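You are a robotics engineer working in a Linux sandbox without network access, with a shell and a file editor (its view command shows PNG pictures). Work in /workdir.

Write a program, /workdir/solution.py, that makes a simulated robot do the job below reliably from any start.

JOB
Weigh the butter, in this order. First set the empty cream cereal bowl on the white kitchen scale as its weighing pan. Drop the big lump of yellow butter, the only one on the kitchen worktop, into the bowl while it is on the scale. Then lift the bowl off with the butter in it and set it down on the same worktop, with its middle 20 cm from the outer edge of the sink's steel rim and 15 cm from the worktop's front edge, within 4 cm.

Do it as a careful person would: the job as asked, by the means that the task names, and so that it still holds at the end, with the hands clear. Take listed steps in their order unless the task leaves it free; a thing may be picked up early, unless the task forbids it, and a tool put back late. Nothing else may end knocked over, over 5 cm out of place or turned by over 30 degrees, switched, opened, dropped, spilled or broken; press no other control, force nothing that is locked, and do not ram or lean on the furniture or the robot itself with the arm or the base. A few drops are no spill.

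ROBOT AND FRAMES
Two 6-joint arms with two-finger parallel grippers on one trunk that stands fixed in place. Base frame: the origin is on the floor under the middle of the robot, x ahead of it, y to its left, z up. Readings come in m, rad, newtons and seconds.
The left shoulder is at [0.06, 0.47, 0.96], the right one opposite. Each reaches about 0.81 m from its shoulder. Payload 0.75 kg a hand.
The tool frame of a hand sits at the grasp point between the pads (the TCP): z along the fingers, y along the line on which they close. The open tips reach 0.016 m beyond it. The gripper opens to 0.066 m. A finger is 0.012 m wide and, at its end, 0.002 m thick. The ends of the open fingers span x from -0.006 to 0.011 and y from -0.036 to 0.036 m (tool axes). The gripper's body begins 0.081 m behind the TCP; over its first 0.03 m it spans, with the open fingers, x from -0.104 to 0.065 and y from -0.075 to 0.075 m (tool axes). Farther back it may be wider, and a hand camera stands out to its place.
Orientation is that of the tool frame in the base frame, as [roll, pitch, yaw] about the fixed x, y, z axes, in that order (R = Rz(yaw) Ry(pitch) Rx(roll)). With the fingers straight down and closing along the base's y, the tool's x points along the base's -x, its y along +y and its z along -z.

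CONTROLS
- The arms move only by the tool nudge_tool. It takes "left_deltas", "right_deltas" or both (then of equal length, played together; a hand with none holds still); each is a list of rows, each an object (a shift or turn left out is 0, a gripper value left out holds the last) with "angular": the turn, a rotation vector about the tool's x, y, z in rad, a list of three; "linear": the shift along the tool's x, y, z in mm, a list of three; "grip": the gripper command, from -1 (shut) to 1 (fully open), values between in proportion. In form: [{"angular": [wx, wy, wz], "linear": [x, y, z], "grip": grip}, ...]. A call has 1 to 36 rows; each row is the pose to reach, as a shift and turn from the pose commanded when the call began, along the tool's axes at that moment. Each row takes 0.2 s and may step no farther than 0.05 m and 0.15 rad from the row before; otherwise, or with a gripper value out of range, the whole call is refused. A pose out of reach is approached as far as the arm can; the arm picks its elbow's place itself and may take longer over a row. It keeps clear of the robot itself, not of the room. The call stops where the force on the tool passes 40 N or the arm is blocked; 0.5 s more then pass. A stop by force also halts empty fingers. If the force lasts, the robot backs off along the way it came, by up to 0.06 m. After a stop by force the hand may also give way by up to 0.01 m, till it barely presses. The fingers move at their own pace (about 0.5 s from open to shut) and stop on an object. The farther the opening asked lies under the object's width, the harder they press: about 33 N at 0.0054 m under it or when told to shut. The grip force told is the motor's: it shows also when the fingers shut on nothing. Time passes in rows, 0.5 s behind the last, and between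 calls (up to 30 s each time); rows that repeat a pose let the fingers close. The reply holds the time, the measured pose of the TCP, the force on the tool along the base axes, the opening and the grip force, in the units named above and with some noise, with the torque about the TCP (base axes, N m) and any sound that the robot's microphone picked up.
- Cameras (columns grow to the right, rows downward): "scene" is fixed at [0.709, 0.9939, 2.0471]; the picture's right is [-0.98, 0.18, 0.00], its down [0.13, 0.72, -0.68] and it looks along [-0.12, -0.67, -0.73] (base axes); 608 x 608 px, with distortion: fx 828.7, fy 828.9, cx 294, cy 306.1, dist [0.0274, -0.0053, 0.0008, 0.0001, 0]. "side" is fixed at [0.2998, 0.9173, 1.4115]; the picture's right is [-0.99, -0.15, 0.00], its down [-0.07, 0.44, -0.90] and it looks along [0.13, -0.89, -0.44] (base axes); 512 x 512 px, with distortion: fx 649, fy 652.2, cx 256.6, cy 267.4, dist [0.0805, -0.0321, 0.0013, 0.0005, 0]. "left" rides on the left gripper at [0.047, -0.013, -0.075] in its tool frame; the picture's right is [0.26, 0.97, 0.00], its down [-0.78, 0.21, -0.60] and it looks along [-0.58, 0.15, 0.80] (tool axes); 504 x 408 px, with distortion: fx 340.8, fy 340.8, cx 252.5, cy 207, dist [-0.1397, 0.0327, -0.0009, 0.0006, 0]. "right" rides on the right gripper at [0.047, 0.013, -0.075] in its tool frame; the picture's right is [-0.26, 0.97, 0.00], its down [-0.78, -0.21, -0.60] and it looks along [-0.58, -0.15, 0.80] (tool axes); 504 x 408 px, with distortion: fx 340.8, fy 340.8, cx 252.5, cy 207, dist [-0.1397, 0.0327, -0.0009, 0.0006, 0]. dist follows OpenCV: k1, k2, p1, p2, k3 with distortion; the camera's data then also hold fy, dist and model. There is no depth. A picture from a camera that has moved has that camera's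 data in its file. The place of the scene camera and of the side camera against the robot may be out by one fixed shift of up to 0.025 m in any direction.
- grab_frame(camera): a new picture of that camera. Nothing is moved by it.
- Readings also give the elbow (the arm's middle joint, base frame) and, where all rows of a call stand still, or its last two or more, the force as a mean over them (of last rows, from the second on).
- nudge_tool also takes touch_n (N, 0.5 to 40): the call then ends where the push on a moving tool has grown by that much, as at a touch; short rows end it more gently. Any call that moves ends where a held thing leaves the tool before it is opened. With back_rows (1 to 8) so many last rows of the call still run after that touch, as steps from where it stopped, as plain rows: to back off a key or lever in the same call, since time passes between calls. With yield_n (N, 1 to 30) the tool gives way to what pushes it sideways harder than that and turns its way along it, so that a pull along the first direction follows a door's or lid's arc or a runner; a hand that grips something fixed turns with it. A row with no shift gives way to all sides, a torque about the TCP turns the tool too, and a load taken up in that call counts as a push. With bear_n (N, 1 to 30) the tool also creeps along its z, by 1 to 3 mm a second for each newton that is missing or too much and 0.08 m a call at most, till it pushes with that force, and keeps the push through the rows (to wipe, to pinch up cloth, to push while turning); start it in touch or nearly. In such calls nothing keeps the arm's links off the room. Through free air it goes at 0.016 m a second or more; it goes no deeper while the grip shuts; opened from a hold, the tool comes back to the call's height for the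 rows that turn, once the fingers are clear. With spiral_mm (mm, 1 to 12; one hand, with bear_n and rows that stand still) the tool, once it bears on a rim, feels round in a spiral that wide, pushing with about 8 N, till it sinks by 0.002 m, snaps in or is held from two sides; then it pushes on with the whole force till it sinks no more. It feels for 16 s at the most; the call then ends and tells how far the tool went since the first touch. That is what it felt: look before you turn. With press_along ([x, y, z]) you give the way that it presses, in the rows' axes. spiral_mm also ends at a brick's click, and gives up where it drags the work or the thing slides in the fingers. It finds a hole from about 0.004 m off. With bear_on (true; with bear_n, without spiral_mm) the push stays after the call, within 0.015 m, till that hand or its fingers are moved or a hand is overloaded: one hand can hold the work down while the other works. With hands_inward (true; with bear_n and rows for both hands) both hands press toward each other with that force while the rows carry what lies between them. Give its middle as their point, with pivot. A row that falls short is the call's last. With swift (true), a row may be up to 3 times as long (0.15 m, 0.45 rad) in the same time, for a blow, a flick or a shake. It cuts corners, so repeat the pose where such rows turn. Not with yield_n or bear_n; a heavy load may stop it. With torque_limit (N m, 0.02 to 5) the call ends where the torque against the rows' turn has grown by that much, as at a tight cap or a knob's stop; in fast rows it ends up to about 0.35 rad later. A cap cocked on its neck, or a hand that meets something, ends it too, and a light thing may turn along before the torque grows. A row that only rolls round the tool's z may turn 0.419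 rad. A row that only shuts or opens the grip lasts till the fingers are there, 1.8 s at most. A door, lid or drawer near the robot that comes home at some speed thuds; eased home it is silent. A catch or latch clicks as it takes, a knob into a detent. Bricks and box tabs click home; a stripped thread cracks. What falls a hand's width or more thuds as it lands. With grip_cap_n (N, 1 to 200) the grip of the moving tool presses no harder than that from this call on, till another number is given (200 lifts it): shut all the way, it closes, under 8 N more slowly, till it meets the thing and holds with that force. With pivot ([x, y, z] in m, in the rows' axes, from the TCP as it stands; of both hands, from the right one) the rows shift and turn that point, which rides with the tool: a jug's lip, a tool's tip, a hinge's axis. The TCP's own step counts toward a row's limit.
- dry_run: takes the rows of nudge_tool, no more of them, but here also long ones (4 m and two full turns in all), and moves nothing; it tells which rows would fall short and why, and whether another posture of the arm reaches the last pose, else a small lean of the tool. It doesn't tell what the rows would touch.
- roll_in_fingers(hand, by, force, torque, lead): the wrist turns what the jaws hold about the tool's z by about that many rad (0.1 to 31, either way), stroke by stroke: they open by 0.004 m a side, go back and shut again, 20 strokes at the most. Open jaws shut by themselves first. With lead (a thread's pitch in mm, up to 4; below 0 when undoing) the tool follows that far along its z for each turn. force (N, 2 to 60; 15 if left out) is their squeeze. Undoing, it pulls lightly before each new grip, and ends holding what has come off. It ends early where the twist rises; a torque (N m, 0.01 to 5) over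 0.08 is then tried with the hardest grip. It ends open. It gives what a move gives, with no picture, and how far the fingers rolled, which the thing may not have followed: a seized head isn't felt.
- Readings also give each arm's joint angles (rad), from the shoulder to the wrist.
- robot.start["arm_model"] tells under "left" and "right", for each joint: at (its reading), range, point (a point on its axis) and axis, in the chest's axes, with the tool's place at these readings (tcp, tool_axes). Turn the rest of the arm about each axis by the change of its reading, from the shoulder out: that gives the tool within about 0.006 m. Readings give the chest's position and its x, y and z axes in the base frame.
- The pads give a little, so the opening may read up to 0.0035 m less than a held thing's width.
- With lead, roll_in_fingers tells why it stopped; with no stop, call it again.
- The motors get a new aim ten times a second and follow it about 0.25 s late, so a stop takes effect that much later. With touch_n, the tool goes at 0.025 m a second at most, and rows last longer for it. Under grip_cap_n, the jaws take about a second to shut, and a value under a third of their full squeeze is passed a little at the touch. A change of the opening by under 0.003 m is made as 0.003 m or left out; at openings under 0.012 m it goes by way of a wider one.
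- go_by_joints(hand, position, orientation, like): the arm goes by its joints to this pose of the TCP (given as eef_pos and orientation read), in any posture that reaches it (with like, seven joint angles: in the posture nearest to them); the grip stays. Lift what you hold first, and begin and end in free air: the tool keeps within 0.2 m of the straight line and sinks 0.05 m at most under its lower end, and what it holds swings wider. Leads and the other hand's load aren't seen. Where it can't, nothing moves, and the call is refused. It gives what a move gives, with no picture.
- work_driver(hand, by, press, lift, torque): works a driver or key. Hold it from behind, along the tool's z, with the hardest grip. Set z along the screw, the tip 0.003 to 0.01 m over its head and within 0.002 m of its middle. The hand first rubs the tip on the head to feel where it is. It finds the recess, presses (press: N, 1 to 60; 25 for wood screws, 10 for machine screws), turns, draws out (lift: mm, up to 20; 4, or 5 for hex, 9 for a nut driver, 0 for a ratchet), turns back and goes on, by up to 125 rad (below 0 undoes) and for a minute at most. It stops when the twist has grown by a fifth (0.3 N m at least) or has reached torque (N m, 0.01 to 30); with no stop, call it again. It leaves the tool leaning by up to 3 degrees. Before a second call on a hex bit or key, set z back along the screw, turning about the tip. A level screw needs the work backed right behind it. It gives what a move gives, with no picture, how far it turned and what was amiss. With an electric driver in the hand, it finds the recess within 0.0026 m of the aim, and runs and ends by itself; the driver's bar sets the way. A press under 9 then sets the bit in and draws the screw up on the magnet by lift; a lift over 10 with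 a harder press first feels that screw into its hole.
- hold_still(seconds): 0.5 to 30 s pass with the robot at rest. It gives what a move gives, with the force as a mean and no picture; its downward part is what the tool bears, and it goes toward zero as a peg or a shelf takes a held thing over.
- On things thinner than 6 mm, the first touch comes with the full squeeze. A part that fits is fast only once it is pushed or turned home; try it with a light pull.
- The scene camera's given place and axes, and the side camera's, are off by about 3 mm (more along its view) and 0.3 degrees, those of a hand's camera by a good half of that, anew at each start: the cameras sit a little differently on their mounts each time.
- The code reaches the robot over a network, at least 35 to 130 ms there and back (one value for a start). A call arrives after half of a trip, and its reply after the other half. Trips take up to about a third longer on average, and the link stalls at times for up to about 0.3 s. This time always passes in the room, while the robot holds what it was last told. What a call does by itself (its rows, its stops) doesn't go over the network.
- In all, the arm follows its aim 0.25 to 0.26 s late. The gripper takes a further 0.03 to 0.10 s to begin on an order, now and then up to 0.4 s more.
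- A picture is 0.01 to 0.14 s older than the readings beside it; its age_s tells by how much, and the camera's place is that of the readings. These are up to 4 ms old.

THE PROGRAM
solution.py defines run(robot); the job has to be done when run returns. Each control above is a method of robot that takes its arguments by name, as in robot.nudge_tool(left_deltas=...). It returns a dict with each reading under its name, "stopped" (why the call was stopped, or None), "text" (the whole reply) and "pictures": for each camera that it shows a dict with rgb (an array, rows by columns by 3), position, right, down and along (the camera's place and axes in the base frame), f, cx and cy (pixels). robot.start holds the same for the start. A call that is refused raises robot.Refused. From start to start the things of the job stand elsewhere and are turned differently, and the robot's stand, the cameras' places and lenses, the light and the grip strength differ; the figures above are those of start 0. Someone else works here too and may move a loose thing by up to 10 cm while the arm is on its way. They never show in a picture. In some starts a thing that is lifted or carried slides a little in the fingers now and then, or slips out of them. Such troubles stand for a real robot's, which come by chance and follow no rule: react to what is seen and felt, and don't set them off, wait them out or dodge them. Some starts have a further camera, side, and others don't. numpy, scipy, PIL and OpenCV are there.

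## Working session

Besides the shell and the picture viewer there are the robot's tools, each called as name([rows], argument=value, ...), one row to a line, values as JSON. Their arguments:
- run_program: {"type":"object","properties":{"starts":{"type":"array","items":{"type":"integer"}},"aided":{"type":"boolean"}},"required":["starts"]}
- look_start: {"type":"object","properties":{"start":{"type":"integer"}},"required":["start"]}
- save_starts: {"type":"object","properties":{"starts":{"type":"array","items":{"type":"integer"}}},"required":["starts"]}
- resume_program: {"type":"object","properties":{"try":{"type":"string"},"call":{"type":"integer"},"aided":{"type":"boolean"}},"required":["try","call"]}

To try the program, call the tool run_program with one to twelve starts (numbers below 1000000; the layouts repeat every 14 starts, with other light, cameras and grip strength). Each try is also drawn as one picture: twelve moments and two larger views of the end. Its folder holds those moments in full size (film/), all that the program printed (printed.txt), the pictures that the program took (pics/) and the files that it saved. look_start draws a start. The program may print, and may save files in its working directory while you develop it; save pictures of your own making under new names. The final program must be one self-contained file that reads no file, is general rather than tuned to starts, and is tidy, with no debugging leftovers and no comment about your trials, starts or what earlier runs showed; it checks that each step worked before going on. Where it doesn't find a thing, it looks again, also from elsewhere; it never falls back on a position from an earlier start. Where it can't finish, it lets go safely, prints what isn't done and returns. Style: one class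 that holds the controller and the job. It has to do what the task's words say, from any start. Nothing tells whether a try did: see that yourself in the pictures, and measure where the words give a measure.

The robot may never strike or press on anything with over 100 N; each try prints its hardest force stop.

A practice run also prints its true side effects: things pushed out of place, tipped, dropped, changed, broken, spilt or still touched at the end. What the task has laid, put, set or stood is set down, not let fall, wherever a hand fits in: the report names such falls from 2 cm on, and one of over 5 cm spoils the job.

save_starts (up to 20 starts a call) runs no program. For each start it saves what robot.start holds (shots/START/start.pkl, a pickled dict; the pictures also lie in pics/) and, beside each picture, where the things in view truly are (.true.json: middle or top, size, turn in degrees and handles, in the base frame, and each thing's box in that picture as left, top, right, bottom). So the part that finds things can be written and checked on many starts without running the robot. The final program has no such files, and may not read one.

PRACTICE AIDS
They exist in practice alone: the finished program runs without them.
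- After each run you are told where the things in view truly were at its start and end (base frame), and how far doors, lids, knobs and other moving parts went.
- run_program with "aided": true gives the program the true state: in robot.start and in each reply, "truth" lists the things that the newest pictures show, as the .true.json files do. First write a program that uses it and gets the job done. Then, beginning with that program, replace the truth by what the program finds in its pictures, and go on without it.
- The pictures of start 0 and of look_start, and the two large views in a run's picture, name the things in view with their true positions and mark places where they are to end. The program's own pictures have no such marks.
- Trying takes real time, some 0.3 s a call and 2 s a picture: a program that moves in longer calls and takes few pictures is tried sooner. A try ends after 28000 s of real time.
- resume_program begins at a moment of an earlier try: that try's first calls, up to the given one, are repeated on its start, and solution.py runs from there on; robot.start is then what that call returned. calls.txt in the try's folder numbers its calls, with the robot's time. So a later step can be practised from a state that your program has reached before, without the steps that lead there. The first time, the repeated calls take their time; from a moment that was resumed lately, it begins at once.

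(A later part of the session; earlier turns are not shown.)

View /workdir/v/scene_a.png

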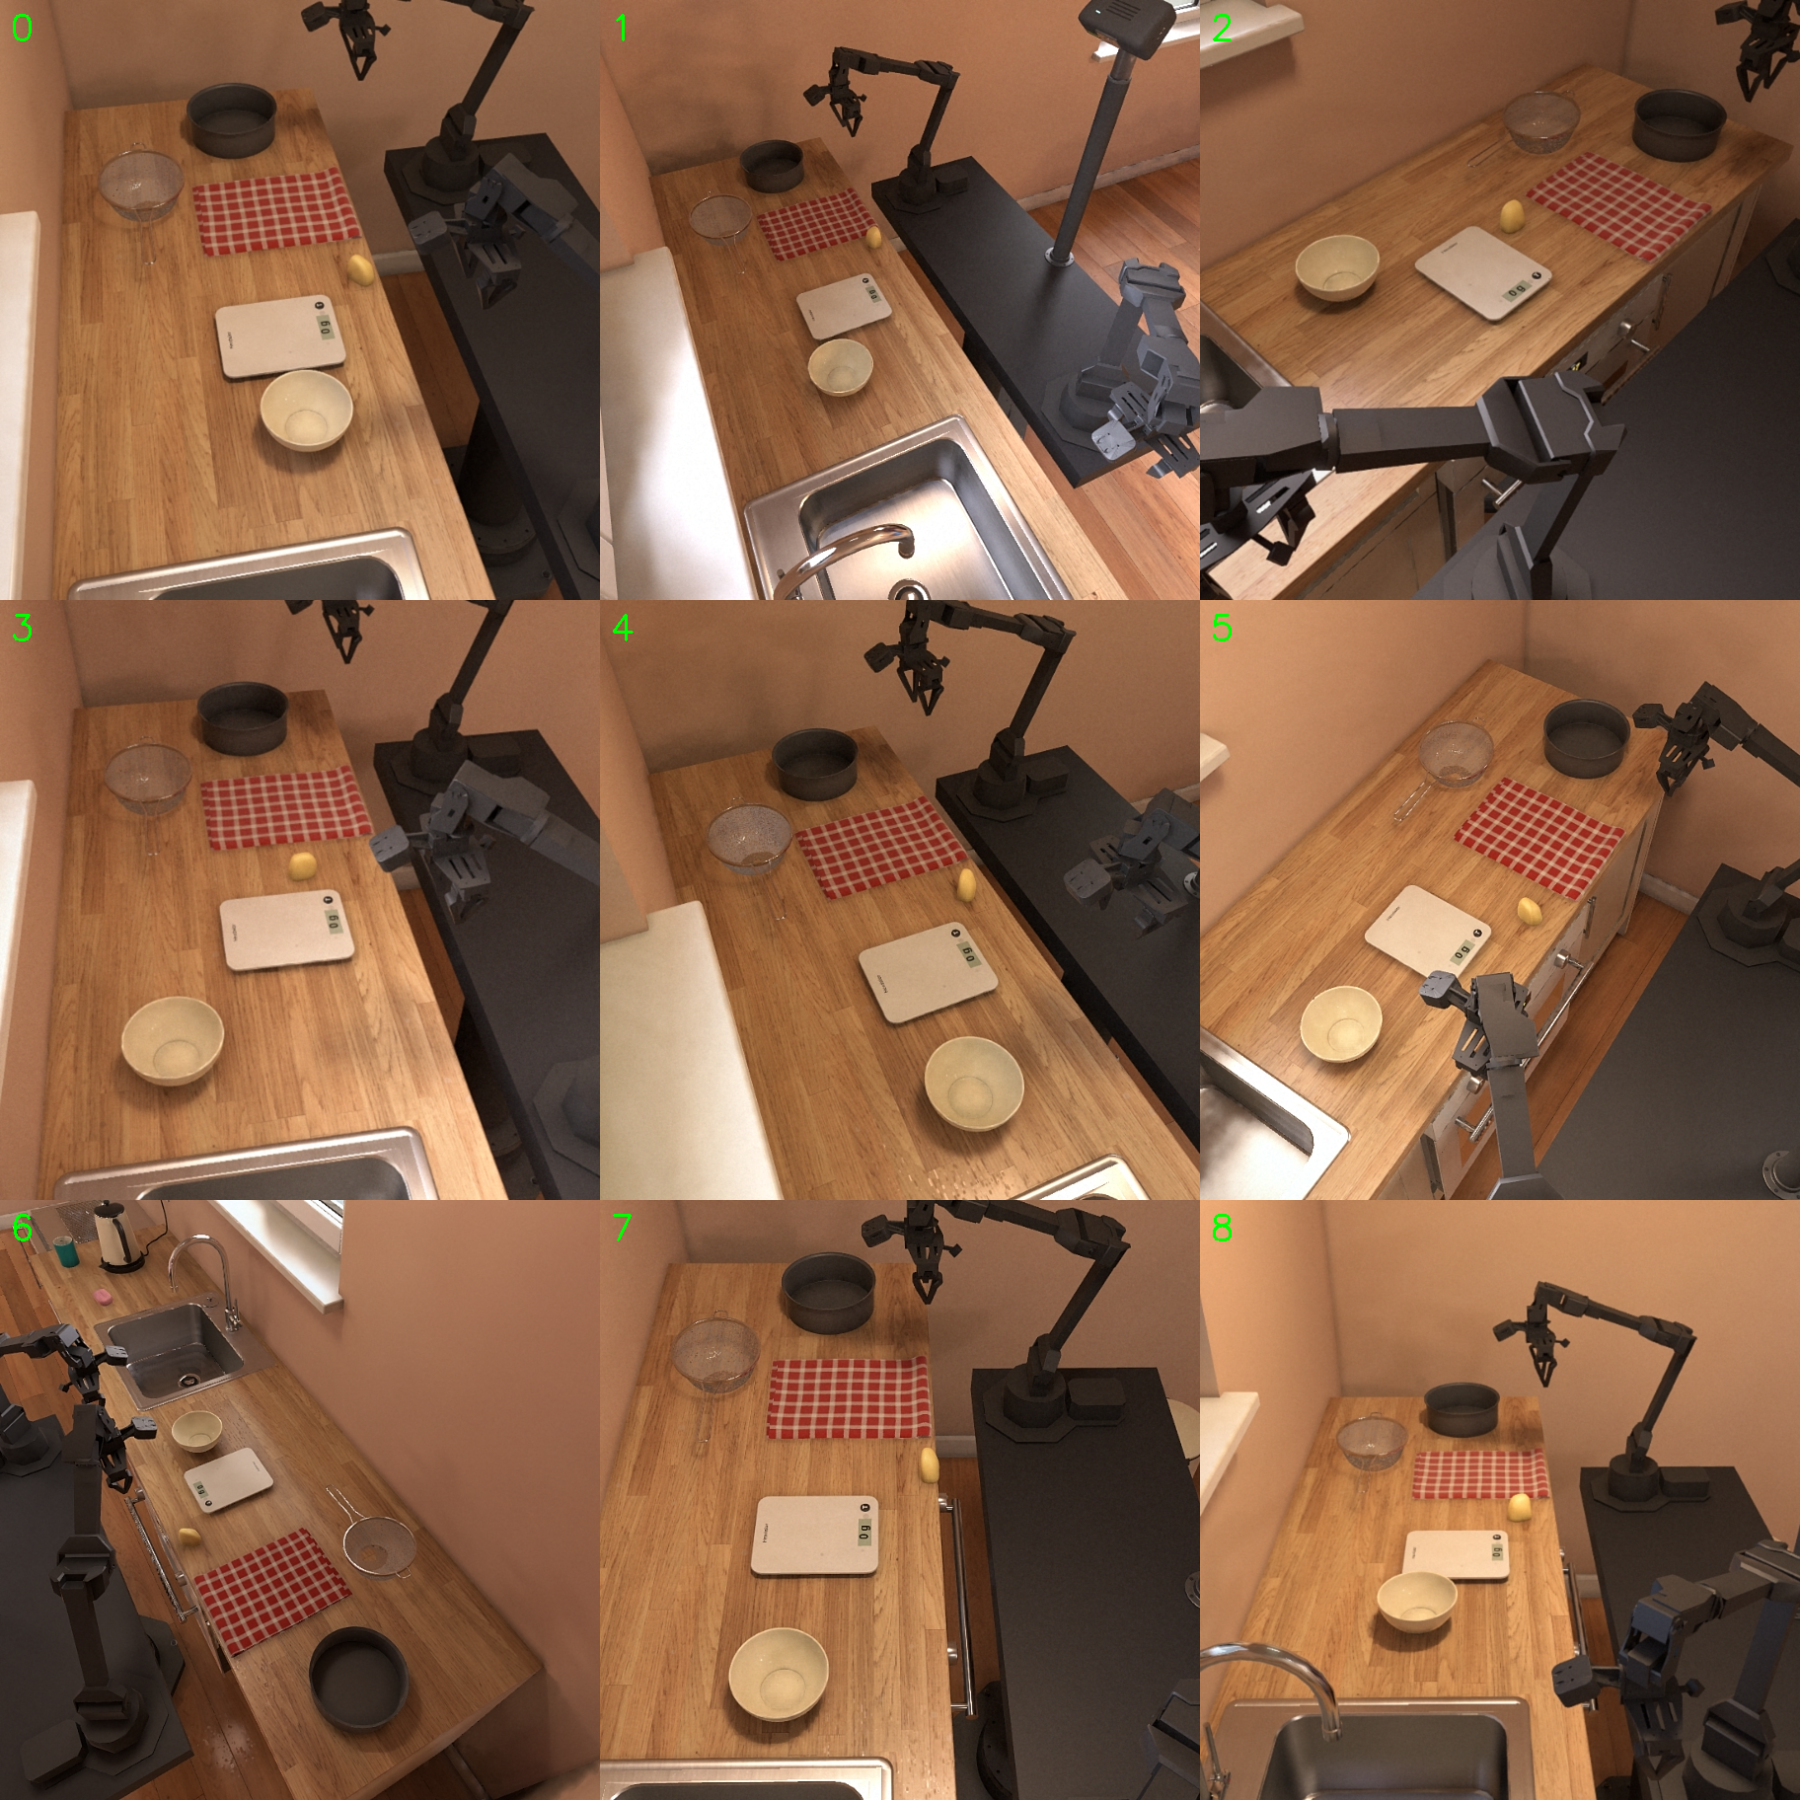

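View /workdir/v/scene_b.png

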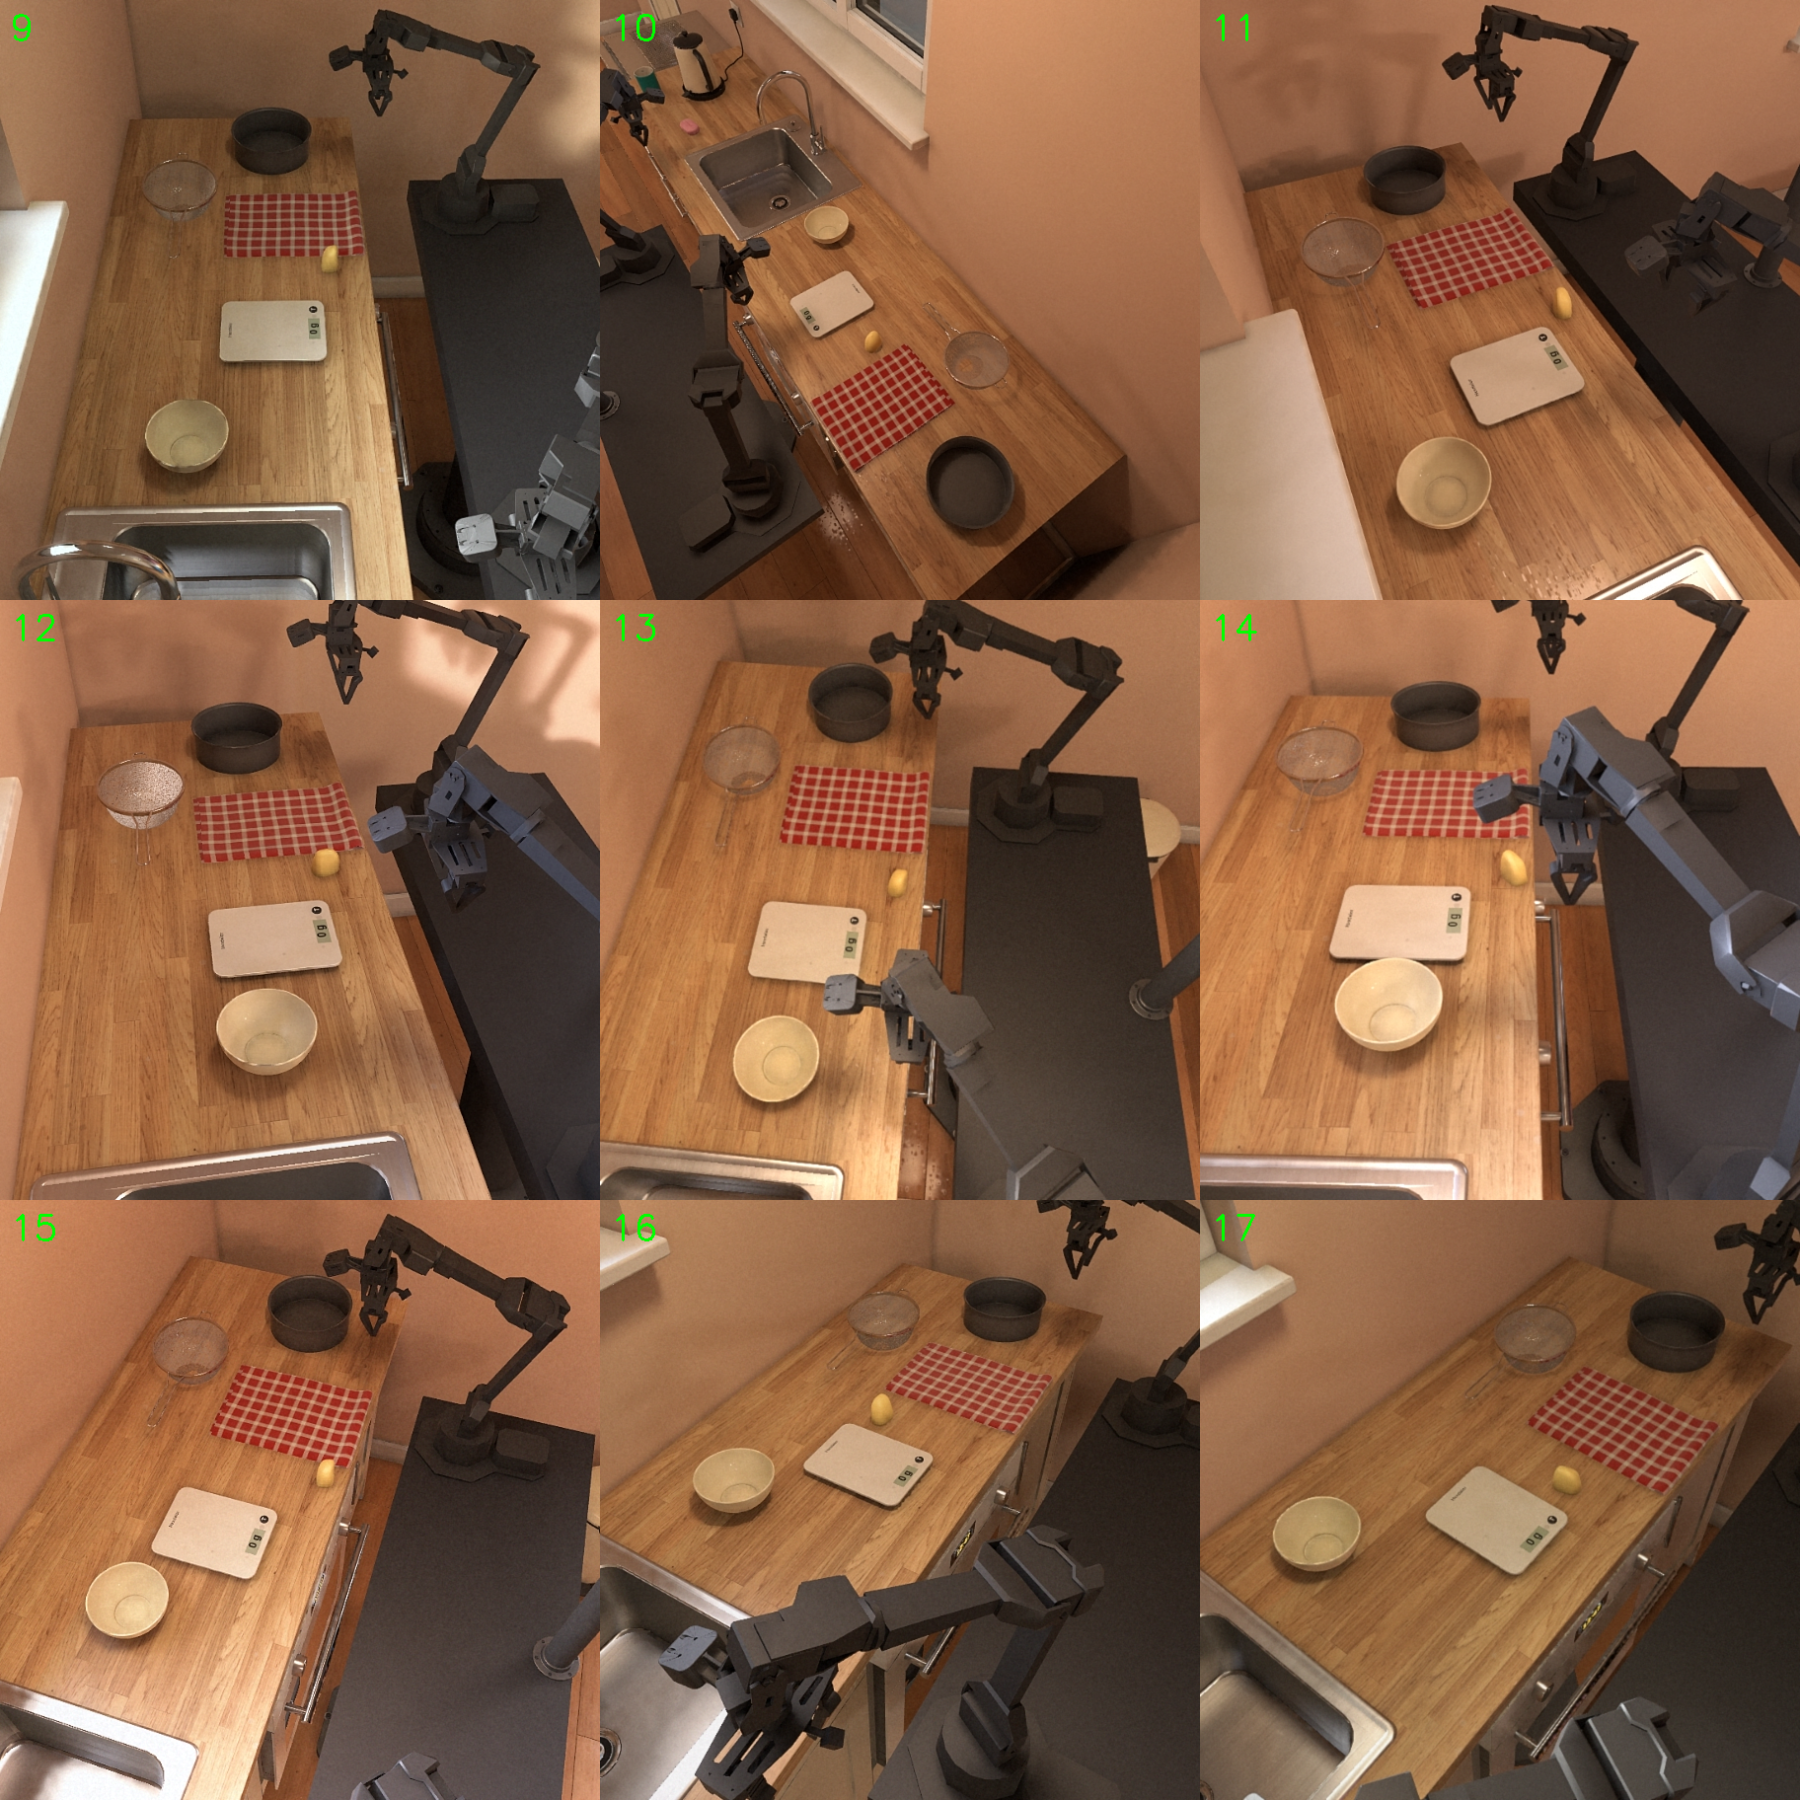

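```bash
cd /workdir; python3 -c "
import pickle,json,glob
for s in range(20):
    d=pickle.load(open(f'shots/{s}/start.pkl','rb'))
    T={}
    for f in glob.glob(f'shots/{s}/pics/*.true.json'):
        for t in json.load(open(f))['things']: T[t['name']]=t
    print(s,list(d['pictures']),d['left_eef_pos'],d['right_eef_pos'],d['chest position'],d['pictures']['scene']['position'],d['pictures']['scene']['rgb'].shape)
    for n,t in T.items():
        print('   ',n,t.get('centre',t.get('top')),t.get('size'),t.get('yaw')) if n in('cereal bowl','butter piece','kitchen scale','kitchen scale pan') or 'worktop' in n else None
    print('    others',[n for n in T if not(n in('cereal bowl','butter piece','kitchen scale','kitchen scale pan') or 'worktop' in n)])
"
```

```text
0 ['scene', 'right', 'left', 'side'] [0.2808, 0.2165, 1.1896] [0.3003, -0.4698, 1.1584] [0.0001, -0.0, 0.9599] [0.709  0.9939 2.0471] (608, 608, 3)
    cereal bowl [0.539, 0.235, 0.944] [0.15, 0.148, 0.068] 163.0
    kitchen scale pan [0.568, 0.03, 0.928] [0.146, 0.14] -90.0
    butter piece [0.365, -0.099, 0.939] [0.037, 0.055, 0.058] -145.0
    right kitchen unit worktop [0.638, -0.197, 0.91] [1.197, 0.596] -90.0
    kitchen scale [0.55, 0.03, 0.919] [0.17, 0.22, 0.018] -90.0
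    others ['tea towel', 'cake tin', 'oven mode dial', 'kitchen scale tare button']
1 ['scene', 'right', 'left', 'side'] [0.2321, 0.677, 1.158] [0.3008, -0.4703, 1.1584] [-0.0, -0.0, 0.96] [0.7486 0.8583 1.9793] (608, 608, 3)
    cereal bowl [0.585, 0.192, 0.944] [0.15, 0.148, 0.068] 26.0
    kitchen scale pan [0.518, -0.02, 0.928] [0.146, 0.14] -90.0
    butter piece [0.327, -0.227, 0.939] [0.037, 0.055, 0.058] 11.0
    right kitchen unit worktop [0.588, -0.247, 0.91] [1.197, 0.596] -90.0
    others ['tea towel', 'cake tin']
2 ['scene', 'right', 'left', 'side'] [0.1963, 0.7029, 1.1592] [0.3005, -0.4698, 1.1584] [0.0001, -0.0, 0.9601] [-0.1647  0.7659  1.7965] (608, 608, 3)
    cereal bowl [0.665, 0.285, 0.944] [0.15, 0.148, 0.068] 148.0
    kitchen scale pan [0.518, 0.08, 0.928] [0.146, 0.14] -90.0
    butter piece [0.558, -0.068, 0.939] [0.037, 0.055, 0.058] 174.0
    right kitchen unit worktop [0.588, -0.147, 0.91] [1.197, 0.596] -90.0
    others ['cake tin', 'tea towel']
3 ['scene', 'right', 'left', 'side'] [0.3021, 0.2902, 1.1657] [0.3002, -0.4701, 1.1585] [-0.0001, 0.0001, 0.96] [0.642  1.0857 1.9562] (608, 608, 3)
    cereal bowl [0.703, 0.324, 0.944] [0.15, 0.148, 0.068] -107.0
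    kitchen scale pan [0.518, 0.08, 0.928] [0.146, 0.14] -90.0
    butter piece [0.445, -0.071, 0.939] [0.037, 0.055, 0.058] -74.0
    right kitchen unit worktop [0.588, -0.147, 0.91] [1.197, 0.596] -90.0
    kitchen scale [0.5, 0.08, 0.919] [0.17, 0.22, 0.018] -90.0
    others ['cake tin', 'tea towel', 'oven mode dial', 'kitchen scale tare button']
4 ['scene', 'right', 'left', 'side'] [0.2872, 0.2081, 1.1655] [0.3003, -0.4704, 1.1587] [-0.0002, -0.0001, 0.96] [0.8098 0.6484 1.8525] (608, 608, 3)
    cereal bowl [0.539, 0.278, 0.944] [0.15, 0.148, 0.068] 26.0
    kitchen scale pan [0.518, 0.03, 0.928] [0.146, 0.14] -90.0
    butter piece [0.339, -0.127, 0.939] [0.037, 0.055, 0.058] 145.0
    right kitchen unit worktop [0.588, -0.197, 0.91] [1.197, 0.596] -90.0
    kitchen scale [0.5, 0.03, 0.919] [0.17, 0.22, 0.018] -90.0
    others ['tea towel', 'cake tin', 'kitchen scale tare button', 'oven mode dial']
5 ['scene', 'right', 'left', 'side'] [0.2844, 0.212, 1.1654] [0.3005, -0.4704, 1.1578] [0.0001, 0.0001, 0.96] [0.0457 0.6081 2.2369] (608, 608, 3)
    cereal bowl [0.598, 0.248, 0.944] [0.15, 0.148, 0.068] -33.0
    kitchen scale pan [0.618, -0.02, 0.928] [0.146, 0.14] -90.0
    butter piece [0.451, -0.18, 0.939] [0.037, 0.055, 0.058] -102.0
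    right kitchen unit worktop [0.688, -0.247, 0.91] [1.197, 0.596] -90.0
    others ['tea towel', 'oven mode dial', 'cake tin', 'kitchen scale tare button']
6 ['scene', 'right', 'left', 'side'] [0.3003, 0.1885, 1.1653] [0.276, -0.089, 1.1639] [0.0001, -0.0, 0.9599] [ 0.2749 -0.9011  2.052 ] (608, 608, 3)
    cereal bowl [0.537, 0.16, 0.944] [0.15, 0.148, 0.068] 95.0
    kitchen scale pan [0.568, -0.02, 0.928] [0.146, 0.14] -90.0
    butter piece [0.376, -0.153, 0.939] [0.037, 0.055, 0.058] 55.0
    right kitchen unit worktop [0.638, -0.247, 0.91] [1.197, 0.596] -90.0
    kitchen scale [0.55, -0.02, 0.919] [0.17, 0.22, 0.018] -90.0
    others ['kitchen scale tare button', 'oven mode dial', 'oven temperature dial']
7 ['scene', 'right', 'left', 'side'] [0.2331, 0.6762, 1.1576] [0.3007, -0.4705, 1.1581] [-0.0, -0.0001, 0.9601] [0.3888 0.7955 2.0938] (608, 608, 3)
    cereal bowl [0.538, 0.226, 0.944] [0.15, 0.148, 0.068] -178.0
    kitchen scale pan [0.518, -0.07, 0.928] [0.146, 0.14] -90.0
    butter piece [0.293, -0.222, 0.939] [0.037, 0.055, 0.058] 179.0
    right kitchen unit worktop [0.588, -0.297, 0.91] [1.197, 0.596] -90.0
    others ['tea towel', 'cake tin', 'oven temperature dial', 'kitchen scale tare button']
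8 ['scene', 'right', 'left', 'side'] [0.2498, 0.6609, 1.1558] [0.3007, -0.4703, 1.1581] [-0.0001, -0.0002, 0.9602] [0.4503 1.3355 1.9264] (608, 608, 3)
    cereal bowl [0.567, 0.136, 0.944] [0.15, 0.148, 0.068] 85.0
    kitchen scale pan [0.518, -0.07, 0.928] [0.146, 0.14] -90.0
    butter piece [0.361, -0.231, 0.939] [0.037, 0.055, 0.058] 105.0
    right kitchen unit worktop [0.588, -0.297, 0.91] [1.197, 0.596] -90.0
    others ['tea towel', 'cake tin', 'oven temperature dial', 'kitchen scale tare button']
9 ['scene', 'right', 'left', 'side'] [0.2063, 0.6961, 1.1579] [0.3008, -0.4699, 1.1585] [0.0, -0.0001, 0.96] [0.5313 1.1842 2.1819] (608, 608, 3)
    cereal bowl [0.706, 0.324, 0.944] [0.15, 0.148, 0.068] -89.0
    kitchen scale pan [0.568, 0.03, 0.928] [0.146, 0.14] -90.0
    butter piece [0.42, -0.182, 0.939] [0.037, 0.055, 0.058] -3.0
    right kitchen unit worktop [0.638, -0.197, 0.91] [1.197, 0.596] -90.0
    others ['tea towel', 'cake tin']
10 ['scene', 'right', 'left', 'side'] [0.2626, 0.6478, 1.1594] [0.2655, -0.1163, 1.1641] [-0.0002, -0.0001, 0.9601] [ 0.1901 -0.8708  2.1578] (608, 608, 3)
    cereal bowl [0.638, 0.139, 0.944] [0.15, 0.148, 0.068] -96.0
    kitchen scale pan [0.518, -0.12, 0.928] [0.146, 0.14] -90.0
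    butter piece [0.528, -0.314, 0.939] [0.037, 0.055, 0.058] -71.0
    right kitchen unit worktop [0.588, -0.347, 0.91] [1.197, 0.596] -90.0
    kitchen scale [0.5, -0.12, 0.919] [0.17, 0.22, 0.018] -90.0
    others ['kitchen scale tare button', 'oven mode dial', 'oven temperature dial', 'bar of soap']
11 ['scene', 'right', 'left', 'side'] [0.2846, 0.2114, 1.1653] [0.3003, -0.4699, 1.1578] [-0.0001, -0.0001, 0.9599] [0.8353 0.6963 1.8437] (608, 608, 3)
    cereal bowl [0.712, 0.254, 0.944] [0.15, 0.148, 0.068] -83.0
    kitchen scale pan [0.518, 0.08, 0.928] [0.146, 0.14] -90.0
    butter piece [0.333, -0.039, 0.939] [0.037, 0.055, 0.058] 160.0
    right kitchen unit worktop [0.588, -0.147, 0.91] [1.197, 0.596] -90.0
    kitchen scale [0.5, 0.08, 0.919] [0.17, 0.22, 0.018] -90.0
    others ['cake tin', 'kitchen scale tare button', 'tea towel', 'oven mode dial']
12 ['scene', 'right', 'left', 'side'] [0.2922, 0.2016, 1.1906] [0.3001, -0.4702, 1.1586] [-0.0002, -0.0, 0.9601] [0.6207 1.0304 1.9093] (608, 608, 3)
    cereal bowl [0.54, 0.223, 0.944] [0.15, 0.148, 0.068] 177.0
    kitchen scale pan [0.518, -0.02, 0.928] [0.146, 0.14] -90.0
    butter piece [0.374, -0.208, 0.939] [0.037, 0.055, 0.058] -71.0
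    right kitchen unit worktop [0.588, -0.247, 0.91] [1.197, 0.596] -90.0
    kitchen scale [0.5, -0.02, 0.919] [0.17, 0.22, 0.018] -90.0
    others ['tea towel', 'cake tin', 'oven mode dial', 'kitchen scale tare button']
13 ['scene', 'right', 'left', 'side'] [0.2855, 0.2111, 1.1656] [0.3003, -0.4703, 1.1588] [-0.0, -0.0001, 0.96] [0.2863 0.486  2.0035] (608, 608, 3)
    cereal bowl [0.508, 0.228, 0.944] [0.15, 0.148, 0.068] -146.0
    kitchen scale pan [0.518, -0.02, 0.928] [0.146, 0.14] -90.0
    butter piece [0.334, -0.174, 0.939] [0.037, 0.055, 0.058] -11.0
    right kitchen unit worktop [0.588, -0.247, 0.91] [1.197, 0.596] -90.0
    kitchen scale [0.5, -0.02, 0.919] [0.17, 0.22, 0.018] -90.0
    others ['tea towel', 'oven mode dial', 'cake tin', 'kitchen scale tare button']
14 ['scene', 'right', 'left', 'side'] [0.3026, 0.1858, 1.1647] [0.3001, -0.4698, 1.1581] [-0.0, 0.0, 0.9601] [0.3845 0.8012 1.7165] (608, 608, 3)
    cereal bowl [0.539, 0.235, 0.944] [0.15, 0.148, 0.068] 163.0
    kitchen scale pan [0.568, 0.03, 0.928] [0.146, 0.14] -90.0
    butter piece [0.365, -0.099, 0.939] [0.037, 0.055, 0.058] -145.0
    right kitchen unit worktop [0.638, -0.197, 0.91] [1.197, 0.596] -90.0
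    kitchen scale [0.55, 0.03, 0.919] [0.17, 0.22, 0.018] -90.0
    others ['tea towel', 'kitchen scale tare button', 'oven mode dial', 'cake tin']
15 ['scene', 'right', 'left', 'side'] [0.2321, 0.6765, 1.1575] [0.3005, -0.4701, 1.1583] [0.0, 0.0002, 0.96] [0.1436 0.6584 2.1344] (608, 608, 3)
    cereal bowl [0.585, 0.192, 0.944] [0.15, 0.148, 0.068] 26.0
    kitchen scale pan [0.518, -0.02, 0.928] [0.146, 0.14] -90.0
    butter piece [0.327, -0.227, 0.939] [0.037, 0.055, 0.058] 11.0
    right kitchen unit worktop [0.588, -0.247, 0.91] [1.197, 0.596] -90.0
    others ['tea towel', 'cake tin']
16 ['scene', 'right', 'left', 'side'] [0.196, 0.7027, 1.1589] [0.3007, -0.4697, 1.1584] [0.0, -0.0, 0.9601] [-0.0173  0.8856  1.7836] (608, 608, 3)
    cereal bowl [0.665, 0.285, 0.944] [0.15, 0.148, 0.068] 148.0
    kitchen scale pan [0.518, 0.08, 0.928] [0.146, 0.14] -90.0
    butter piece [0.558, -0.068, 0.939] [0.037, 0.055, 0.058] 174.0
    right kitchen unit worktop [0.588, -0.147, 0.91] [1.197, 0.596] -90.0
    others ['cake tin', 'tea towel']
17 ['scene', 'right', 'left', 'side'] [0.1895, 0.7068, 1.1592] [0.3005, -0.47, 1.1584] [0.0, -0.0, 0.9597] [-0.0176  0.7287  1.9568] (608, 608, 3)
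    cereal bowl [0.703, 0.324, 0.944] [0.15, 0.148, 0.068] -107.0
    kitchen scale pan [0.518, 0.08, 0.928] [0.146, 0.14] -90.0
    butter piece [0.445, -0.071, 0.939] [0.037, 0.055, 0.058] -74.0
    right kitchen unit worktop [0.588, -0.147, 0.91] [1.197, 0.596] -90.0
    others ['cake tin', 'tea towel']
18 ['scene', 'right', 'left', 'side'] [0.2895, 0.2048, 1.1652] [0.3005, -0.4705, 1.1587] [0.0001, 0.0002, 0.9602] [0.81   0.4358 2.0401] (608, 608, 3)
    cereal bowl [0.539, 0.278, 0.944] [0.15, 0.148, 0.068] 26.0
    kitchen scale pan [0.518, 0.03, 0.928] [0.146, 0.14] -90.0
    butter piece [0.339, -0.127, 0.939] [0.037, 0.055, 0.058] 145.0
    right kitchen unit worktop [0.588, -0.197, 0.91] [1.197, 0.596] -90.0
    kitchen scale [0.5, 0.03, 0.919] [0.17, 0.22, 0.018] -90.0
    others ['tea towel', 'cake tin', 'kitchen scale tare button', 'oven mode dial']
19 ['scene', 'right', 'left', 'side'] [0.2236, 0.6841, 1.1568] [0.3007, -0.4703, 1.1582] [0.0001, -0.0002, 0.96] [0.4756 0.8558 2.0087] (608, 608, 3)
    cereal bowl [0.598, 0.248, 0.944] [0.15, 0.148, 0.068] -33.0
    kitchen scale pan [0.618, -0.02, 0.928] [0.146, 0.14] -90.0
    butter piece [0.451, -0.18, 0.939] [0.037, 0.055, 0.058] -102.0
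    right kitchen unit worktop [0.688, -0.247, 0.91] [1.197, 0.596] -90.0
    others ['tea towel', 'cake tin']
```

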